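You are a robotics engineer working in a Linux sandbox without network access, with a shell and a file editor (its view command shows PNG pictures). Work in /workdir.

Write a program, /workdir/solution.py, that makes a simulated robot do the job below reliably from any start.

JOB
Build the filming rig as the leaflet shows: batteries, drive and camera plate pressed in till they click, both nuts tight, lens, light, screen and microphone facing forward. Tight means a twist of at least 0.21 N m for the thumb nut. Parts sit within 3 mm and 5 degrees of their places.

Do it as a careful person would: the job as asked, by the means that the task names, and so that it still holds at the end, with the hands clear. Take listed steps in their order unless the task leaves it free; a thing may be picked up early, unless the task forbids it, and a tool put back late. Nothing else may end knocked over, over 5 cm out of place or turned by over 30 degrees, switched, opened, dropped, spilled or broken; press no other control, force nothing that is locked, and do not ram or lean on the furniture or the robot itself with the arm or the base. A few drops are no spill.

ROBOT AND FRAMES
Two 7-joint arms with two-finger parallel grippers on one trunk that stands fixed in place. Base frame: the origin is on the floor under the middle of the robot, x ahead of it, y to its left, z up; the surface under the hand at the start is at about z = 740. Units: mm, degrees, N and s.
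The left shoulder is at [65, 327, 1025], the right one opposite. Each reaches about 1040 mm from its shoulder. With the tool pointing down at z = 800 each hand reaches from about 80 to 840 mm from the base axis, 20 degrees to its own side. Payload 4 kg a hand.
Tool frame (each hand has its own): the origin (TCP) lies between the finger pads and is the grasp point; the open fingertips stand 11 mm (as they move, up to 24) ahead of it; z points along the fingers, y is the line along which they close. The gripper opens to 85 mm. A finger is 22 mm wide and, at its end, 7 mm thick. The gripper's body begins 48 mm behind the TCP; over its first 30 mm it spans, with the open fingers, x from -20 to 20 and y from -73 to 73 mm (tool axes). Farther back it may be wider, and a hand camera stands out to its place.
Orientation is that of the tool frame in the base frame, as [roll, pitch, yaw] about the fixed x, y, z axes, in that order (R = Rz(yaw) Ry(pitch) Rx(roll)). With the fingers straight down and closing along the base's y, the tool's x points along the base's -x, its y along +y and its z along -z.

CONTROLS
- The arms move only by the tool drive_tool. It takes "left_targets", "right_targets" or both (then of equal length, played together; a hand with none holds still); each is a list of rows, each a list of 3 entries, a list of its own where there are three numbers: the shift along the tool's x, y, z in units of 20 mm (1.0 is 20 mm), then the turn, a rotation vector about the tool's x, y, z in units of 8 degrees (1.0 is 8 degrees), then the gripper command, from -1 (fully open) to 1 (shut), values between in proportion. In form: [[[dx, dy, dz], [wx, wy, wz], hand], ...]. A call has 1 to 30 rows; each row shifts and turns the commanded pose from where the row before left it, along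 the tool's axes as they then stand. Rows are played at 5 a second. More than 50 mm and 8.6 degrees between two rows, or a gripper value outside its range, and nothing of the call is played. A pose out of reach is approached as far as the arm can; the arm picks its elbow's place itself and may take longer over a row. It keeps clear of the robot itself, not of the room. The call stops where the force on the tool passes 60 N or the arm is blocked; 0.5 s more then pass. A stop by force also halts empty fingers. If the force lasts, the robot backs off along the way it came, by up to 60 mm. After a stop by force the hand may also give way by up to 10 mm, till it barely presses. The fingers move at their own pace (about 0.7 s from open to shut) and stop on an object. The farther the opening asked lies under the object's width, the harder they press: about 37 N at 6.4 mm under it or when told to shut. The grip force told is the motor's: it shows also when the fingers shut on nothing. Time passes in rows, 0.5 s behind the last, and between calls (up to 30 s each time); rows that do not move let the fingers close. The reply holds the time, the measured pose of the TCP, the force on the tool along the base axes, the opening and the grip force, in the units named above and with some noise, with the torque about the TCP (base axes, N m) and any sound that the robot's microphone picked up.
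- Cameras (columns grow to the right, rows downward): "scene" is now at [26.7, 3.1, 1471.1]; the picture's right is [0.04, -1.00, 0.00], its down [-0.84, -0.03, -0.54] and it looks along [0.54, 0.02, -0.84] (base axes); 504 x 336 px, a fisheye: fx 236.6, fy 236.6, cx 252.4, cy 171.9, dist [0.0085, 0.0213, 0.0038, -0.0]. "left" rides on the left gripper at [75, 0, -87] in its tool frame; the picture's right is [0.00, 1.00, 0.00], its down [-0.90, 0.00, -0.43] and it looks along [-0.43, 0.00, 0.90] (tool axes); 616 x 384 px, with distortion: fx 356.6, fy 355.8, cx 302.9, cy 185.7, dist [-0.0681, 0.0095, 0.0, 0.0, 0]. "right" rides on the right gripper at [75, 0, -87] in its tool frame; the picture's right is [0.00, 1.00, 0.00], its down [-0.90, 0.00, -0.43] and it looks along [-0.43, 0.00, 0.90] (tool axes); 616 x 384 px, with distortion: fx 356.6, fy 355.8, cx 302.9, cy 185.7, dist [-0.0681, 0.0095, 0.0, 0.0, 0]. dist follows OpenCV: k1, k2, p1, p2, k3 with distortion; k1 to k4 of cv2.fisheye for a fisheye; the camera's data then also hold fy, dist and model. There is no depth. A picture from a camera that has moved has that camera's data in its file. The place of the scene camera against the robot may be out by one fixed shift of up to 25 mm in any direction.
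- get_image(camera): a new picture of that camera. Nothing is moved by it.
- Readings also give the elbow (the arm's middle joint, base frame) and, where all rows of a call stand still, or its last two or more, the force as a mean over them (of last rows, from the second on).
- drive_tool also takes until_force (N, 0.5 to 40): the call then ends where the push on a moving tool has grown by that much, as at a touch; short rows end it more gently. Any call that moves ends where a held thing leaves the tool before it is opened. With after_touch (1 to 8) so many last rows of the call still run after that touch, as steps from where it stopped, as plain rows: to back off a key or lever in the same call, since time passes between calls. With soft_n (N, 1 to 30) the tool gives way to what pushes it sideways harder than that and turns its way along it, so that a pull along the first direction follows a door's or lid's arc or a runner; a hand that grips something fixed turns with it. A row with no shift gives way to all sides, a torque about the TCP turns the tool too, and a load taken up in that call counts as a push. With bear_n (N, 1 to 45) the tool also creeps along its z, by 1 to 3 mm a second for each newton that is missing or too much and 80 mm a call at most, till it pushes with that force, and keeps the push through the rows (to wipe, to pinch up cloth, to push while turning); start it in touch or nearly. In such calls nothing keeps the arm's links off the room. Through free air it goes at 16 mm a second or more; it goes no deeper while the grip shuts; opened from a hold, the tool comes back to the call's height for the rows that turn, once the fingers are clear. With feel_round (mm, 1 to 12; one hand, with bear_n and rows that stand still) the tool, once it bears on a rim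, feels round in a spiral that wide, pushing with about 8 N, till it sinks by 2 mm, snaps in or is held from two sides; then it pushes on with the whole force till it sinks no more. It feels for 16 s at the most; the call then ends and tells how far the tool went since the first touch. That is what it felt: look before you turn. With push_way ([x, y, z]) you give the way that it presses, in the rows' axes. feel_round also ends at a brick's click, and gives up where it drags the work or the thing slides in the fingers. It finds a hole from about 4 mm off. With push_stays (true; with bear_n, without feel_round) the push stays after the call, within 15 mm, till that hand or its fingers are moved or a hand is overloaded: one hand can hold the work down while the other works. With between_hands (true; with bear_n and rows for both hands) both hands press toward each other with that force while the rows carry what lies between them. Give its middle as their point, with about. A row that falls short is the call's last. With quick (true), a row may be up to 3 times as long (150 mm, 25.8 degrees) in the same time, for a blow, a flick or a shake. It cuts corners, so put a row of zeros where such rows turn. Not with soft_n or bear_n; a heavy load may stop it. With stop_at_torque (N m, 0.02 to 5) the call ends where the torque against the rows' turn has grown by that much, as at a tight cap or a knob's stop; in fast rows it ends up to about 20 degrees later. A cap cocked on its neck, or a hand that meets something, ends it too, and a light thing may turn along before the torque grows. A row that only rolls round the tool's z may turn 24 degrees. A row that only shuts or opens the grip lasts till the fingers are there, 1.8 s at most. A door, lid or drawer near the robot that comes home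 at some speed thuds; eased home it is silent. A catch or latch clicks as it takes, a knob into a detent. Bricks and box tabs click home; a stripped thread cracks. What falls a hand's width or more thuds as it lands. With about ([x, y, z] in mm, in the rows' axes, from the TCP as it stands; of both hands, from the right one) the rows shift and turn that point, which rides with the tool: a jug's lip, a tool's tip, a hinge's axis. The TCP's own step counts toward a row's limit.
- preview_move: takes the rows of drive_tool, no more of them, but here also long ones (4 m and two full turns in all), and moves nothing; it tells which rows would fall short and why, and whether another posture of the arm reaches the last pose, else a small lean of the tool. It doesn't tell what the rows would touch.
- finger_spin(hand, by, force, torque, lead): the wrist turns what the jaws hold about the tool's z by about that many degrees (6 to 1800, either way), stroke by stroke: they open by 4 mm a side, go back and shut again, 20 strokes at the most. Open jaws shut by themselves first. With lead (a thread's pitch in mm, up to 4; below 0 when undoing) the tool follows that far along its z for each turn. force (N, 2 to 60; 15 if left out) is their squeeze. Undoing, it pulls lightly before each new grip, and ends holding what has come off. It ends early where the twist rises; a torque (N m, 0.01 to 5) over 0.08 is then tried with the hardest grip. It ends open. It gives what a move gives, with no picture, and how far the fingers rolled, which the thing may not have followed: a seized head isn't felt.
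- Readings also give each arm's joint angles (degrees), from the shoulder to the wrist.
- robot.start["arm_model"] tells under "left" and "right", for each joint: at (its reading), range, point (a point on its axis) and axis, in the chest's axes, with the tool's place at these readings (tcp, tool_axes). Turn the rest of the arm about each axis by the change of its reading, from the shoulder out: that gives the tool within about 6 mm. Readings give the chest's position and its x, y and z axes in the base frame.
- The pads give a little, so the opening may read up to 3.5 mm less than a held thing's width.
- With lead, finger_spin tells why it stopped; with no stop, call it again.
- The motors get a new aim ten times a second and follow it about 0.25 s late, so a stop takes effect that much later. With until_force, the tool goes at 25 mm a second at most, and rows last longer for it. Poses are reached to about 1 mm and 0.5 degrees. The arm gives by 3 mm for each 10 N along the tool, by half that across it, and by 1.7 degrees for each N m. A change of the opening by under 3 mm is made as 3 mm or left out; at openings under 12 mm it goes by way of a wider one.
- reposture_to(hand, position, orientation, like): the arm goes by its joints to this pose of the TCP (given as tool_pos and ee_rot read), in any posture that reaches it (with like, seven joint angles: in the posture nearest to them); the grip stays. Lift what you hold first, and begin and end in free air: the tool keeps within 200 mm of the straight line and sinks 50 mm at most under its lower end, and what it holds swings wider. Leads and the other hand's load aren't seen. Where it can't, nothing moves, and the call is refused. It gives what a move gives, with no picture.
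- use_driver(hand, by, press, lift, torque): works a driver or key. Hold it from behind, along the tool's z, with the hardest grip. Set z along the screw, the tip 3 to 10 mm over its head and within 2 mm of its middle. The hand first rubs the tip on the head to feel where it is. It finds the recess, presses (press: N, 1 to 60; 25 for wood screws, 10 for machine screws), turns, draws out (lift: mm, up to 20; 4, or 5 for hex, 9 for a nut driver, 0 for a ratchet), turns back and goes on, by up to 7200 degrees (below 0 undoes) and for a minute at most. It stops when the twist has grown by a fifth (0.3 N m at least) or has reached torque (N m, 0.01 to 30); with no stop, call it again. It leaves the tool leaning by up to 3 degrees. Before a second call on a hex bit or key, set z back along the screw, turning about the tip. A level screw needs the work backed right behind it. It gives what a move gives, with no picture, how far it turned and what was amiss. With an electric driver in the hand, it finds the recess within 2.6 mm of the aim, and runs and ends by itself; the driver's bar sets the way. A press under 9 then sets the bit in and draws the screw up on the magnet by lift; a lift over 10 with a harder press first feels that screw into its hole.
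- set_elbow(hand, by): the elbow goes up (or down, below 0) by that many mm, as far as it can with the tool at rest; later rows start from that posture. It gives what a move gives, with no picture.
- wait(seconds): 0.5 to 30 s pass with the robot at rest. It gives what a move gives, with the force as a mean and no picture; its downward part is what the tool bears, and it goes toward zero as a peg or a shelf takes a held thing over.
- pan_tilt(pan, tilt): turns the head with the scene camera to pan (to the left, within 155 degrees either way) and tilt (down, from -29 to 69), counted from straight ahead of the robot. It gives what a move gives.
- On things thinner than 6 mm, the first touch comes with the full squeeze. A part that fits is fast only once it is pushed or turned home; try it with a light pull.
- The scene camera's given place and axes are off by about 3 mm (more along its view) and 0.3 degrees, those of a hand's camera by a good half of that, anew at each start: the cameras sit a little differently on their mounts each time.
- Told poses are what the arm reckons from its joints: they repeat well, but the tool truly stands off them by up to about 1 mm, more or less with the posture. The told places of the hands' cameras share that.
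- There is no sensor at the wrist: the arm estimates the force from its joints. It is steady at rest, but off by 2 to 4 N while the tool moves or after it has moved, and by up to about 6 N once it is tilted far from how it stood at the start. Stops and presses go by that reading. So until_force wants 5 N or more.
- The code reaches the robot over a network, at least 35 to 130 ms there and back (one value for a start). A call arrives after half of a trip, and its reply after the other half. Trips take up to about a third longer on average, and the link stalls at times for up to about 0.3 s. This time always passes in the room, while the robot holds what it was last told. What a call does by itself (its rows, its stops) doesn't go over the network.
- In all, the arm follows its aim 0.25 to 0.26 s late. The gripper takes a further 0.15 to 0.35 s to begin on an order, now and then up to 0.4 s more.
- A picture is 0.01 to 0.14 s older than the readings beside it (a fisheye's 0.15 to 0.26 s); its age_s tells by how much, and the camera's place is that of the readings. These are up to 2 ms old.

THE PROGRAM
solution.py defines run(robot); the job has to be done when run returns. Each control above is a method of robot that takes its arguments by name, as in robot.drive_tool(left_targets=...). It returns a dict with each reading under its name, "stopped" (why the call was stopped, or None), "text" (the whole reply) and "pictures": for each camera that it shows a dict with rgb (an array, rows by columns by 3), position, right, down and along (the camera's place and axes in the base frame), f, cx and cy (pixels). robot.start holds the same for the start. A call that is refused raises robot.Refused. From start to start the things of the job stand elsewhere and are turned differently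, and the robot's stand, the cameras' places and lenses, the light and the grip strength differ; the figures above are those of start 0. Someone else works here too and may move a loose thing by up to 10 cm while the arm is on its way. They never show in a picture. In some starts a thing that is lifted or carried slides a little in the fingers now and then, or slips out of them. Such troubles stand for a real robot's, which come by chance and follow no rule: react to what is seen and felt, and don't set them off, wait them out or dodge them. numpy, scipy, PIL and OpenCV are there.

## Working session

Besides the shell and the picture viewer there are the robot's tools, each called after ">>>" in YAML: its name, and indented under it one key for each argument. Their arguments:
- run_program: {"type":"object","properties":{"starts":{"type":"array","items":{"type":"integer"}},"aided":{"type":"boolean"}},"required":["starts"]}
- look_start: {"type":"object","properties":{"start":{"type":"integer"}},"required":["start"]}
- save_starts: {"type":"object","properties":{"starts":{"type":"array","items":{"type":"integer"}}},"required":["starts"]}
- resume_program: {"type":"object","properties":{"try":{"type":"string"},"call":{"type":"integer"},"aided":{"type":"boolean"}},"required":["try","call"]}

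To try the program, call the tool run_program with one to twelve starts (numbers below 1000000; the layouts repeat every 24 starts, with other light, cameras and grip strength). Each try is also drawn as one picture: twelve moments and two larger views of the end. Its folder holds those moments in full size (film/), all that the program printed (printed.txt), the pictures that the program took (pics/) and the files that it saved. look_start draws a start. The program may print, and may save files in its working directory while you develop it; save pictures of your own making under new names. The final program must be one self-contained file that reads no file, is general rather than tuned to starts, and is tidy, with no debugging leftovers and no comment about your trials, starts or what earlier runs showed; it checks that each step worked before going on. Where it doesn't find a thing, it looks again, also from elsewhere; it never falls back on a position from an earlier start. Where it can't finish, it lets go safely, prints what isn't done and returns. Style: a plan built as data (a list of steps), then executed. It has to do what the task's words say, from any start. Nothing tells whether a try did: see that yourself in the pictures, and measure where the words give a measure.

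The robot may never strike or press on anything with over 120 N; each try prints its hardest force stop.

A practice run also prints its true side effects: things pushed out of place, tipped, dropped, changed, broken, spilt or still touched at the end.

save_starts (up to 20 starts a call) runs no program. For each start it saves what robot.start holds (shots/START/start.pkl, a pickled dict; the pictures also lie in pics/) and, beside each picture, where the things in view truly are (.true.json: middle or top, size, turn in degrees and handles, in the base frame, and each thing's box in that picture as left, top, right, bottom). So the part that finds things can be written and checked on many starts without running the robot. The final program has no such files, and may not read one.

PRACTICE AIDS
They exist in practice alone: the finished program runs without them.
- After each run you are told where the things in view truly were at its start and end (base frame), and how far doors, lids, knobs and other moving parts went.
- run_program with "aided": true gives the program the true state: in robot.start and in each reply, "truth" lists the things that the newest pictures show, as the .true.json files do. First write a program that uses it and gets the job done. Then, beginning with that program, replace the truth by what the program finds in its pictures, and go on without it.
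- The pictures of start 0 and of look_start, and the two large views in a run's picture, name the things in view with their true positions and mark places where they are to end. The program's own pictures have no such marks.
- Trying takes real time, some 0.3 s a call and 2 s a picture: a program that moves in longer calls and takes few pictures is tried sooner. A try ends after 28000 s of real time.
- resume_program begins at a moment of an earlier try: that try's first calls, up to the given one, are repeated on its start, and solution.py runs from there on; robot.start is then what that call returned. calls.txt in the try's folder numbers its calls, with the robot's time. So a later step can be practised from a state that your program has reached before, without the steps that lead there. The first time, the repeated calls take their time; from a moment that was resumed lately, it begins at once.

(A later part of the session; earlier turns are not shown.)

```bash
cd /workdir; wc -l src/* dev/*.py; cat dev/build.py; cat dev/spy.py; cat dev/S.sh
```

```text
   102 src/a_geometry.py
   182 src/b_shapes.py
   255 src/c_parts.py
   272 src/d_sight.py
   217 src/e_find.py
   181 src/f_motion.py
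   160 src/g_plan.py
   213 src/h_handle.py
   347 src/i_build.py
  1929 dev/S.py
     6 dev/build.py
    11 dev/chk.py
    18 dev/col.py
    61 dev/dims.py
     3 dev/dry.py
    22 dev/e1.py
    13 dev/ed.py
    14 dev/face.py
    26 dev/flip.py
     5 dev/force_measure.py
    85 dev/lib0.py
    27 dev/mic_test.py
    23 dev/mkheld.py
    41 dev/mock.py
    10 dev/mont.py
     4 dev/only_survey.py
    20 dev/sl.py
    16 dev/slips.py
    73 dev/spy.py
    22 dev/stress.py
     9 dev/t.py
    12 dev/t1.py
    14 dev/t2.py
    12 dev/t3.py
    22 dev/tab.py
    19 dev/tf.py
    24 dev/tfind.py
    11 dev/theld.py
    25 dev/tl.py
    11 dev/torque_test.py
    75 dev/util.py
    73 dev/x1.py
  4665 total
import glob,sys
src=''.join(open(f).read() for f in sorted(glob.glob('/workdir/src/*.py')))
open('/workdir/dev/S.py','w').write(src)
if len(sys.argv)>1:
    extra=''.join('\n\n'+open(f).read() for f in sys.argv[1:] if f!='final')
    open('/workdir/solution.py','w').write(src+extra)
import pickle,time,os,sys,traceback,builtins
np.set_printoptions(precision=1,suppress=True,linewidth=200)
KN={'rig base':BASE,'rig battery':BATTERY,'video drive':DRIVE,'camera plate':PLATE,'video camera':CAMERA,'wooden grip':GRIP,'top bar':BAR,'thumb nut':NUT,'video light':LIGHT,'sound receiver':RECEIVER,'microphone cradle':CRADLE,'warm filter':FILTER,'microphone':MICROPHONE}
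SPY=None
def log(*a):
    with open('log.txt','a') as f: builtins.print(f"{SPY.n} {SPY.last['clock']:.0f}s",*a,file=f)
def print(*a): builtins.print(*a);log('PRINT',*a)
def stack(): return '>'.join(f.name for f in traceback.extract_stack()[:-2] if f.name not in('<module>','run','f','w','command','play','<genexpr>','line','move','main','carry_out','bring','fetch','highest','real_run') and 'solution' in f.filename)
class Spy:
    def __init__(s,r): s.r=r;s.start=r.start;s.Refused=r.Refused;s.shots=[];s.last=r.start;s.tag='';s.n=0;s.T=[]
    def __getattr__(s,n):
        def f(**k):
            t=time.time();s.n+=1
            try: d=getattr(s.r,n)(**k)
            except s.Refused: log('   REFUSED',stack(),{a:np.round(b).tolist() if isinstance(b,list) and len(b)<8 and 'targets' not in a else str(b)[:20] for a,b in k.items()});raise
            if n=='get_image':
                p=dict(d['pictures'][k['camera']]);p.update(truth=d.get('truth'),cam=k['camera'],tag=s.tag,where=stack(),n=s.n,read={k:v for k,v in s.last.items() if k not in('pictures','text','truth','arm_model')},
                  parts=[(q.kind.name,q.pose,q.in_rig,q.grasp and (q.grasp.tool,q.grasp.width)) for q in s.b.bench.parts],mount=s.b.arms[k['camera']].mount,board=(s.b.bench.board,s.b.bench.half))
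                with open('shots.pk','ab') as g: pickle.dump(p,g)
                s.shots.append(0);s.T0=s.T;s.T=d.get('truth') or [];log('   shot',len(s.shots)-1,stack())
            else:
                s.last=d;h=k.get('hand') or ('left' if 'left_targets' in k else 'right')
                with open('text.txt','a') as g: builtins.print(s.n,d['clock'],stack(),h[0],n[:6],*[f'{a}={len(b) if "targets" in a else b}' for a,b in k.items() if a not in('hand','position','orientation','like','push_way')],np.array(d[h+'_tool_pos']),np.array(d[h+'_ee_rot']),'F',np.array(d[h+'_contact_force']),'w',d[h+'_grip_width'],*(['Tz',d[h+'_torque'][2]] if 'screw' in stack() else []),np.int32(d[h+'_joint angles']),(d['stopped'] or '')[:110],*re.findall('heard.*|fingers rolled.*|.*felt.*|.*first touch.*',d['text']),f'{time.time()-t:.0f}',file=g)
            return d
        return f
def terr(K,P):
    T=[t for t in SPY.T if KN.get(t['name']) is K]
    if P is None or not T: return ''
    m=apply(P,K.shape.middle);t=min(T,key=lambda t:norm(m-t['centre']));dy=wrap(heading(P[:3,0])-t['yaw']) if K is not MICROPHONE else wrap(heading(P[:3,1])-90-t['yaw'])
    if K.reversible: dy=wrap(2*dy)/2
    return f"err {m-t['centre']} yaw {0 if K.round_about is Z else dy:.1f} tilt {K.tilt(P):.1f}/{t['tilt']}"
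def wrapm(c,n,after):
    o=getattr(c,n)
    def w(*a,**k):
        t=time.process_time();r=o(*a,**k)
        try: after(r,time.process_time()-t,*a,**k)
        except Exception as e: log('SPYERR',n,repr(e))
        return r
    setattr(c,n,w)
def lean(T): return None if T is None else round(angle_between(T[:3,2],-Z))
wrapm(Bench,'refine',lambda r,t,b,v,p,q: 'seek' in stack() or log('   judge',p.kind.name,round(r[0],2),apply(r[1],p.kind.shape.middle),round(p.kind.tilt(r[1])),terr(p.kind,r[1])))
wrapm(Bench,'seek',lambda r,t,b,v,p,q: log('   seek',p.kind.name,round(r[0],2),r[1] is not None and (apply(r[1],p.kind.shape.middle),round(p.kind.tilt(r[1]))),terr(p.kind,r[1]),f'{t:.0f}s'))
wrapm(Bench,'fit_rig',lambda r,t,b,*a: log('   rig',round(r[0],2),apply(r[1],b.base.pose[:3,3]),round(heading((r[1]@b.base.pose)[:,0]),2),terr(BASE,r[1]@b.base.pose)))
wrapm(Bench,'find_board',lambda r,t,b,v: log('   board',b.board[:3,3],turn_of(b.board)[2].round(1),b.half))
wrapm(Planner,'transfer',lambda r,t,p,s0,g,*a: 'stopover' in stack() or log('   plan',p.kind.name,len(g.poses),round(r.cost,1),r.hand,r.grasp and (r.grasp.width,r.grasp.cost,lean(r.grasp.tool),lean(r.pick.tool),round(r.pick.cost),r.pick.opening),f'{t:.1f}s'))
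wrapm(Handler,'calibrate_camera',lambda r,t,s,h,v: log('   mount',h,s.arm.mount[:3,3],turn_of(s.arm.mount).round(2).tolist()))
wrapm(Builder,'lower',lambda r,t,s,st,g,e: log('   lower',r,round(e,1),s.arm.pose[:3,3]-g[:3,3]))
wrapm(Builder,'press_top',lambda r,t,s,*a: log('   press_top',round(r,1),s.arm.clicked))
SC=[]
_scored=scored
def scored(*a,**k):
    r=_scored(*a,**k);SC.append(r);del SC[:-40]
    if sys._getframe(1).f_code.co_name in('screw_down','follow_rig') or stack().endswith('inspect'):
        K=[K for K in KIT if K.shape is a[1]][0];log('   fit',stack(),K.name,round(r[0],2),(inverse(a[2])@r[1])[:3,3],turn_of(inverse(a[2])@r[1]),terr(K,r[1]))
    return r
_ls=Handler.load_is_steady
def w(s,v):
    p=s.arm.load;g=p.grasp;b=copy.copy(v);b.blockers=v.blockers[:1];F=lambda: round(fit([b],[(g.appearance,p.pose)],(),(.01,)*6,(0.5,),v.tool)[1],2)
    f=F();r=_ls(s,v);d=inverse(v.tool)@p.pose@g.tool
    log('   held' if r else '   SLID',p.kind.name,f,F(),apply(d,Z*10)-Z*10,turn_of(d),terr(p.kind,p.pose));return r
Handler.load_is_steady=w
_co=Builder.carry_out
def w(s,step):
    SPY.b=s;SPY.tag=step.title;log('STEP',step.title);_co(s,step)
Builder.carry_out=w
real_run=run
def run(robot):
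    global SPY
    SPY=Spy(robot);t=time.time()
    try: real_run(SPY)
    except Exception as e: log(traceback.format_exc());builtins.print('CRASH',repr(e)[:100])
    d=robot.get_image(camera='scene');pickle.dump(d.get('truth'),open('end.pkl','wb'))
    log('END',round(time.time()-t),'cpu',round(time.process_time()))
S() { sed 's/  */ /g; s/\[ /[/g; s/drive_ //; s/\(left\|right\)_targets=/n/; s/array//' | cut -c1-${1:-200}; }
export OMP_NUM_THREADS=1
T() { awk -v a=$2 -v b=$3 '$1>=a && $1<=b' /workdir/runs/$1/text.txt | sed 's/stopped in row \([0-9]*\) ([a-z]* hand): the force on the tool changed.*/TOUCH\1/; s/; the commanded pose.*//' | S ${4:-170}; }
L() { grep -v ' shot ' /workdir/runs/$1/log.txt | awk -v a=$2 -v b=$3 '$1>=a && $1<=b' | S ${4:-140}; }
```

```bash
cd /workdir; cat src/i_build.py
```

```text
# ---------------------------------------------------------------------------- building

ATTEMPTS = 16
STOPOVER_COST = 50.0
CLICK_FORCE = 44.0
NUT_TORQUE, NUT_PITCH, NUT_TRAVEL, FIRST_STROKE = 0.38, 1.25, 7.5, 250.0


@dataclass
class Step:
    """One step of the leaflet: a part goes straight down onto a host and is then finished.

    The part meets its host at entry mm over its seat, and is lowered to proud mm over it.
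    """
    title: str
    kind: Kind
    host: Kind
    seat: tuple
    entry: float
    proud: float
    finish: Callable


class Builder(Handler):
    """Carries out the steps."""

    def host(self, step):
        return next(part for part in self.bench.rig if part.kind is step.host)

    def seat(self, step):
        return self.host(step).pose @ shift(*step.seat)

    def target(self, step):
        """The seat, or the way into it from where the part may be let go if the fingers have no room."""
        if step.kind is NUT:
            return Target([self.seat(step) @ shift(z=NUT_TRAVEL)], [0], 20, lean=5, roll=FIRST_STROKE)
        heights = np.linspace(0, max(0.65 * step.entry, step.proud + 3), 6)
        return Target([self.seat(step) @ shift(z=height) for height in heights], 8 * np.sqrt(heights), step.entry + 10)

    def height_over_seat(self, step, pose):
        """How high a part stands over its seat; infinite if it is not in line with it."""
        kind, seat = step.kind, self.seat(step)
        offset = inverse(seat) @ kind.nearest(pose, seat)
        way, axis = apply(offset, kind.shape.middle) - kind.shape.middle, kind.round_about
        angle = norm(turn_of(offset)) if axis is None else angle_between(offset[:3, :3] @ axis, axis)
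        return abs(way[2]) if norm(way[:2]) < 2.5 and angle < 5 else np.inf

    def loose(self, step):
        return [part for part in self.bench.parts
                if part.kind is step.kind and part.pose is not None and not (part.in_rig or part.grasp)]

    def carry_out(self, step):
        """Works at a step till it is done, looking the bench over again after each setback."""
        upset, stopovers = self.bench.stands is None, 0
        for attempt in range(1, ATTEMPTS + 1):
            try:
                if upset:
                    self.recover()
                    self.survey()
                upset = False
                seated = [p for p in self.loose(step) if self.height_over_seat(step, p.pose) < step.proud + 2]
                part = seated[0] if seated else self.bring(step, STOPOVER_COST * (1 + 3 * stopovers))
                if part:
                    step.finish(self, step, part)
                    part.pose, part.in_rig = part.kind.settled(part.pose), True
                    return
                stopovers += 1
            except Setback as setback:
                print(f'{step.title}: {setback}')
                upset = True
                if attempt == ATTEMPTS:
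                    raise
        raise Setback(f'the {step.kind.name} could not be brought to its seat')

    def fetch(self, step, stopover_cost):
        """Takes a part for a step. Returns where it has to stop over first, if anywhere."""
        planners = [Planner(self.bench, part) for part in self.loose(step)]
        if not planners:
            raise Setback(f'no {step.kind.name} is in sight')
        seat = self.target(step)
        side, stopover = unit((self.seat(step) - self.bench.base.pose)[:2, 3]), None
        best = min((planner.transfer(planner.part.pose, seat) for planner in planners),
                   key=lambda way: way.cost - (way.part.pose[:2, 3] @ side / 10 if way.part else 0))
        for planner in planners if best.cost > stopover_cost + 70 else ():
            place = planner.stopover(seat)
            transfer = planner.transfer(planner.part.pose, place)
            transfer.cost += stopover_cost
            if transfer.cost < best.cost:
                best, stopover = transfer, place
        if best.part is None:
            self.draw_out(random.choice(planners))
            raise Setback(f'the {step.kind.name} lay where it could not be gripped')
        self.take(best)
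        return stopover

    def bring(self, step, stopover_cost):
        """Returns a part that is lowered into its seat and still held, or None if it lies on the board yet."""
        loaded = [hand for hand, arm in self.arms.items() if arm.load]
        stopover = None if loaded else self.fetch(step, stopover_cost)
        part = self.use(loaded[0]).load if loaded else self.arm.load
        if not part or stopover is None and self.insert(step, part):
            return part
        self.set_down(stopover or Planner(self.bench, part).stopover(self.target(step)))
        return None

    def insert(self, step, part):
        """Lines the held part up by sight and lowers it; tells whether it went in."""
        arm, host, misses = self.arm, self.host(step), 0

        def goal(height):
            return shift(z=height) @ host.pose @ on_host @ part.grasp.tool

        for _ in range(7):
            tool = Planner(self.bench, part).reach(arm.hand, self.target(step), part.grasp).tool
            if tool is None or misses == 2:
                break
            early = self.height_over_seat(step, tool @ inverse(part.grasp.tool))
            on_host = inverse(host.pose) @ shift(z=-early) @ tool @ inverse(part.grasp.tool)
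            self.fly_over(within_reach(arm.hand, goal(step.entry + 20)))
            if not self.check_approach():
                continue
            self.come_down(within_reach(arm.hand, goal(step.entry + 20)))
            if not self.check_approach(host):
                continue
            arm.settle(goal(step.entry + 8))
            if self.lower(step, goal(0), early):
                return True
            misses += 1
        return False

    def check_approach(self, host=None):
        """Renews the pose of the rig, and of a host with play in it, if they show. Tells whether the load is steady."""
        view, bench = self.look(), self.bench
        if sum(t.weight.sum() for t in trace([view], [part.body for part in bench.rig], (), 1)) > 40:
            support, move = bench.fit_rig([view])
            if support < 1.4 * PLAUSIBLE:
                raise Setback('the rig is not where it was')
            bench.move_rig(move)
            if host not in (None, bench.base):
                host.pose = scored([view], *host.body, bench.bodies(host), freedom=HELD_FIRM, tolerances=FINE)[1]
        return self.load_is_steady(view)

    def lower(self, step, seated, early):
        """Lowers the load to early mm over its seat, feeling for the opening if it lands before that."""
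        arm, enough = self.arm, max(step.proud, early) + 2.5
        inside = np.clip(step.entry - 4, enough, max(enough, 20))
        arm.clicked = False

        def height():
            return arm.pose[2, 3] - seated[2, 3]

        for search in ({}, {'feel_round': 2}, {'feel_round': 4}, None):
            drop = height() - early + 5
            arm.line(shift(z=-drop) @ arm.aim, stride=3 if drop < 40 else 5, until_force=TOUCH)
            if not arm.holds(arm.load.grasp.width):
                raise Setback(f'the {step.kind.name} slipped out of the fingers')
            if search is None or height() < enough:
                break
            arm.bear_down(18, **search)
            if height() < enough:
                break
        return height() < inside

    def inspect(self, step, part):
        """Draws the empty hand back, looks at the part twice and returns its height over the seat."""
        arm = self.arm
        arm.move(shift(z=25) @ arm.aim, within_reach(arm.hand, shift(z=60) @ arm.aim), stride=26)
        arm.set_opening(max(arm.opening, 45))
        views = [self.look()]
        views += self.look_over(part, arm.aim)
        self.bench.move_rig(self.bench.fit_rig(views)[1])
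        seated, left = (scored(views, part.kind.shape, guess, self.bench.bodies(part), freedom=SETTLED, tolerances=FINE)
                        for guess in (self.seat(step), part.kind.nearest(part.pose, self.seat(step))))
        score, pose = seated if seated[0] > 0.95 * left[0] else left
        part.pose = self.bench.faced(views, part, pose)
        height = self.height_over_seat(step, part.pose)
        if score < PLAUSIBLE or height > step.entry + 2:
            raise Setback(f'the {part.kind.name} is not seen in its place')
        return height

    def reach_over(self, part, grasps, opening):
        """Brings whichever empty hand suits best to just over one of several tool poses on a part."""
        planner, target = Planner(self.bench, part), Target([part.pose], [0], 20)
        hand, reach = min(((hand, planner.reach(hand, target, grasp)) for hand in SIDES for grasp in grasps),
                          key=lambda option: option[1].cost + 10 * (option[0] != self.arm.hand))
        if reach.tool is None:
            raise Setback(f'the {part.kind.name} is out of reach')
        self.use(hand)
        self.fly_over(reach.tool)
        self.arm.set_opening(opening)
        self.come_down(shift(z=target.rise) @ reach.tool)
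        return reach.tool

    def touch_top(self, part, spot, gap=0):
        """Brings the empty fingers down on a spot of a part, and returns where they should have met it."""
        pokes = [Grasp(inverse(part.pose) @ placed(spot, pointing_down(yaw, lean)) @ shift(z=-fingertip(gap)), gap)
                 for yaw in heading(part.pose[:, 0]) + np.arange(0, 360, 45) for lean in (0, -15, 15)]
        tool = self.reach_over(part, pokes, gap)
        self.arm.clicked = False
        self.arm.line(shift(z=-3) @ tool, stride=3, until_force=TOUCH)
        return tool

    def draw_out(self, planner):
        """Draws a part that cannot be gripped to where it has more room, with the fingertips on its top."""
        part = planner.part
        skin = apply(part.pose, part.kind.shape.skin)
        self.touch_top(part, skin[np.argmax(skin[:, 2] - norm((skin - skin.mean(axis=0))[:, :2]) / 4)])
        self.arm.bear_down(TOUCH + 1, planner.way_out())

    def press_top(self, step, part, force):
        """Presses on a part with the shut fingers and returns the height over the seat that they feel."""
        body, part.pose = part.kind.shape.solids[0], self.seat(step)
        tool = self.touch_top(part, apply(part.pose, body.middle + body.half * Z), 16 if part.kind is GRIP else 0)
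        for share in (0.5, 1.0, 1.0):
            self.arm.bear_down(share * force)
        return self.arm.pose[2, 3] - tool[2, 3]

    def let_rest(self, step, part):
        if part.grasp:
            self.let_go()
            if self.inspect(step, part) < 2.5:
                return
        self.press_top(step, part, 12)
        if self.inspect(step, part) > 3:
            raise Setback(f'the {part.kind.name} stands proud')

    def rock_back(self, step):
        """Eases the microphone's tail down, since its heavy head can tip the cradle forward in the shoe."""
        arm, seat = self.arm, self.seat(step)
        slant = seat[:3, :3] @ [0, -0.6, 0.8]
        tool = placed(apply(seat, [0, 50, 9.75]), pointing_down(heading(arm.aim[:, 0]))) @ shift(z=-fingertip(0))
        arm.move(shift(z=45) @ arm.aim, stride=15)
        arm.set_opening(0)
        arm.settle(shift(*(16 * slant)) @ tool)
        arm.move(shift(*(-3 * slant)) @ tool, shift(*(6 * slant)) @ tool, stride=1)

    def click_in(self, step, part):
        """Pushes the part home as it is held if the fingers are over its middle, else by pressing on its top."""
        arm, grasp = self.arm, part.grasp
        if grasp:
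            tip = apply(inverse(part.kind.nearest(part.pose, self.seat(step))) @ part.pose @ grasp.tool, fingertip(grasp.width) * Z)
            if norm(tip[:2]) < 8 and arm.aim[2, 2] < -0.9:
                if tip[2] < step.entry + 1 and not arm.clicked:
                    arm.set_opening(grasp.width + 6)
                    arm.move(shift(z=self.seat(step)[2, 3] + step.entry + 5 - apply(arm.pose, fingertip(grasp.width) * Z)[2]) @ arm.aim)
                    arm.set_opening(0)
                for force, search in ((CLICK_FORCE / 2, {}), (CLICK_FORCE, {}), (CLICK_FORCE, {}), (CLICK_FORCE, {'feel_round': 2})):
                    if arm.holds(grasp.width) and not arm.clicked:
                        arm.bear_down(force, **search)
            self.let_go()
            if self.inspect(step, part) < 2.5 and arm.clicked:
                return
        height = self.press_top(step, part, CLICK_FORCE)
        if height > (3 if self.arm.clicked else 1):
            raise Setback(f'the {part.kind.name} has not clicked')

    def start_thread(self):
        """Turns the held nut most of a turn onto its rod, and tries with a light pull whether it has caught."""
        arm = self.arm
        touch, axis = arm.pose, (arm.pose @ inverse(arm.load.grasp.tool))[:3, 3]
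        stroke = np.array([0, 0, -1, 0, 0, -np.clip(spare_roll(arm.hand, arm.reading('joint angles')), 60, FIRST_STROKE)])
        arm.aim = touch
        arm.line(*(shift(z=-2) @ nudge(share * stroke, axis) @ touch for share in (0, 0.5, 1)), stop_at_torque=0.5)
        turned = placed([*arm.pose[:2, 3], touch[2, 3]], arm.pose)
        arm.line(shift(z=3) @ turned, stride=2)
        if arm.pose[2, 3] > touch[2, 3] + 1.2:
            self.set_down()
            raise Setback('the nut has not caught its thread')
        arm.move(shift(z=-1) @ turned)

    def screw_down(self, step, part):
        """Runs a nut down till the twist rises, and once more to be sure that it turns no further."""
        pinch = part.kind.pinches[0]
        lift = 3.5 + fingertip(pinch.width)
        travel = NUT_TRAVEL if part.grasp else self.height_over_seat(step, part.pose)
        if part.grasp:
            self.start_thread()
        else:
            part.pose = self.seat(step) @ shift(z=travel)
            tool = self.reach_over(part, [Grasp(shift(z=lift) @ pointing_down(0), pinch.width)], pinch.width + 12)
            self.arm.move(tool, stride=3, until_force=TOUCH)
        arm, was_tight = self.arm, False
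        part.grasp = arm.load = None
        for degrees in (360, 900, 900, 720, 720, 720, 720):
            rolled, tight = arm.spin(degrees, NUT_TORQUE, NUT_PITCH)
            travel = max(travel - NUT_PITCH * rolled / 360, 0)
            score, part.pose = scored([self.look()], part.kind.shape, self.seat(step) @ shift(z=travel),
                                      self.bench.bodies(part), freedom=SETTLED, tolerances=FINE)
            if score < PLAUSIBLE:
                raise Setback('the nut is not on its rod')
            if tight and was_tight:
                break
            was_tight = tight
            spot = [*part.pose[:2, 3], self.seat(step)[2, 3] + travel + lift]
            arm.settle(placed(spot, pointing_down(heading(arm.pose[:, 0]))))
        else:
            raise Setback('the nut does not get tight')
        if self.inspect(step, part) > 2.5:
            raise Setback('the nut binds before it is down')

    def stand_clear(self):
        """Sets down what is still held and parks both arms."""
        for hand in (self.arm.hand, *SIDES):
            try:
                arm = self.use(hand)
                self.recover()
                if arm.load:
                    self.set_down()
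                self.park()
            except Setback as setback:
                print(f'While standing clear: {setback}')


# ---------------------------------------------------------------------------- the plan
# Left and right are as seen from the rig's front, the side away from the batteries.

PLAN = [
    Step('press in the left battery', BATTERY, BASE, (-95, 46, 16), 8, 4.5, Builder.click_in),
    Step('press in the right battery', BATTERY, BASE, (-15, 46, 16), 8, 4.5, Builder.click_in),
    Step('press in the drive', DRIVE, BASE, (85, 50, 16), 13, 4.5, Builder.click_in),
    Step('press in the camera plate', PLATE, BASE, (0, -20, 16), 5, 4, Builder.click_in),
    Step('set the camera on its plate', CAMERA, PLATE, (0, 0, 14), 7, 0.5, Builder.let_rest),
    Step('slide the left grip on', GRIP, BASE, (-110, -20, 16), 117, 1.5, Builder.let_rest),
    Step('slide the right grip on', GRIP, BASE, (110, -20, 16), 117, 1.5, Builder.let_rest),
    Step('lay the top bar on', BAR, BASE, (0, -20, 116), 17, 1.5, Builder.let_rest),
    Step('tighten the left thumb nut', NUT, BASE, (-110, -20, 124), 9, NUT_TRAVEL, Builder.screw_down),
    Step('tighten the right thumb nut', NUT, BASE, (110, -20, 124), 9, NUT_TRAVEL, Builder.screw_down),
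    Step('stand the light in its shoe', LIGHT, BAR, (-60, 2.5, 8), 13, 1, Builder.let_rest),
    Step('stand the receiver in its shoe', RECEIVER, BAR, (0, 0, 8), 13, 1, Builder.let_rest),
    Step('stand the cradle in its shoe', CRADLE, BAR, (60, 0, 8), 13, 1, Builder.let_rest),
    Step('slide the filter into the light', FILTER, LIGHT, (0, -11.7, 26), 46, 1.5, Builder.let_rest),
    Step('lay the microphone in its cradle', MICROPHONE, CRADLE, (0, 0.6, 40), 15, 0.5, Builder.let_rest),
]


def run(robot):
    builder, remaining = Builder(robot), list(PLAN)
    try:
        while remaining:
            builder.carry_out(remaining[0])
            remaining.pop(0)
    except Setback:
        print('Not done: ' + '; '.join(step.title for step in remaining))
    finally:
        builder.stand_clear()
```

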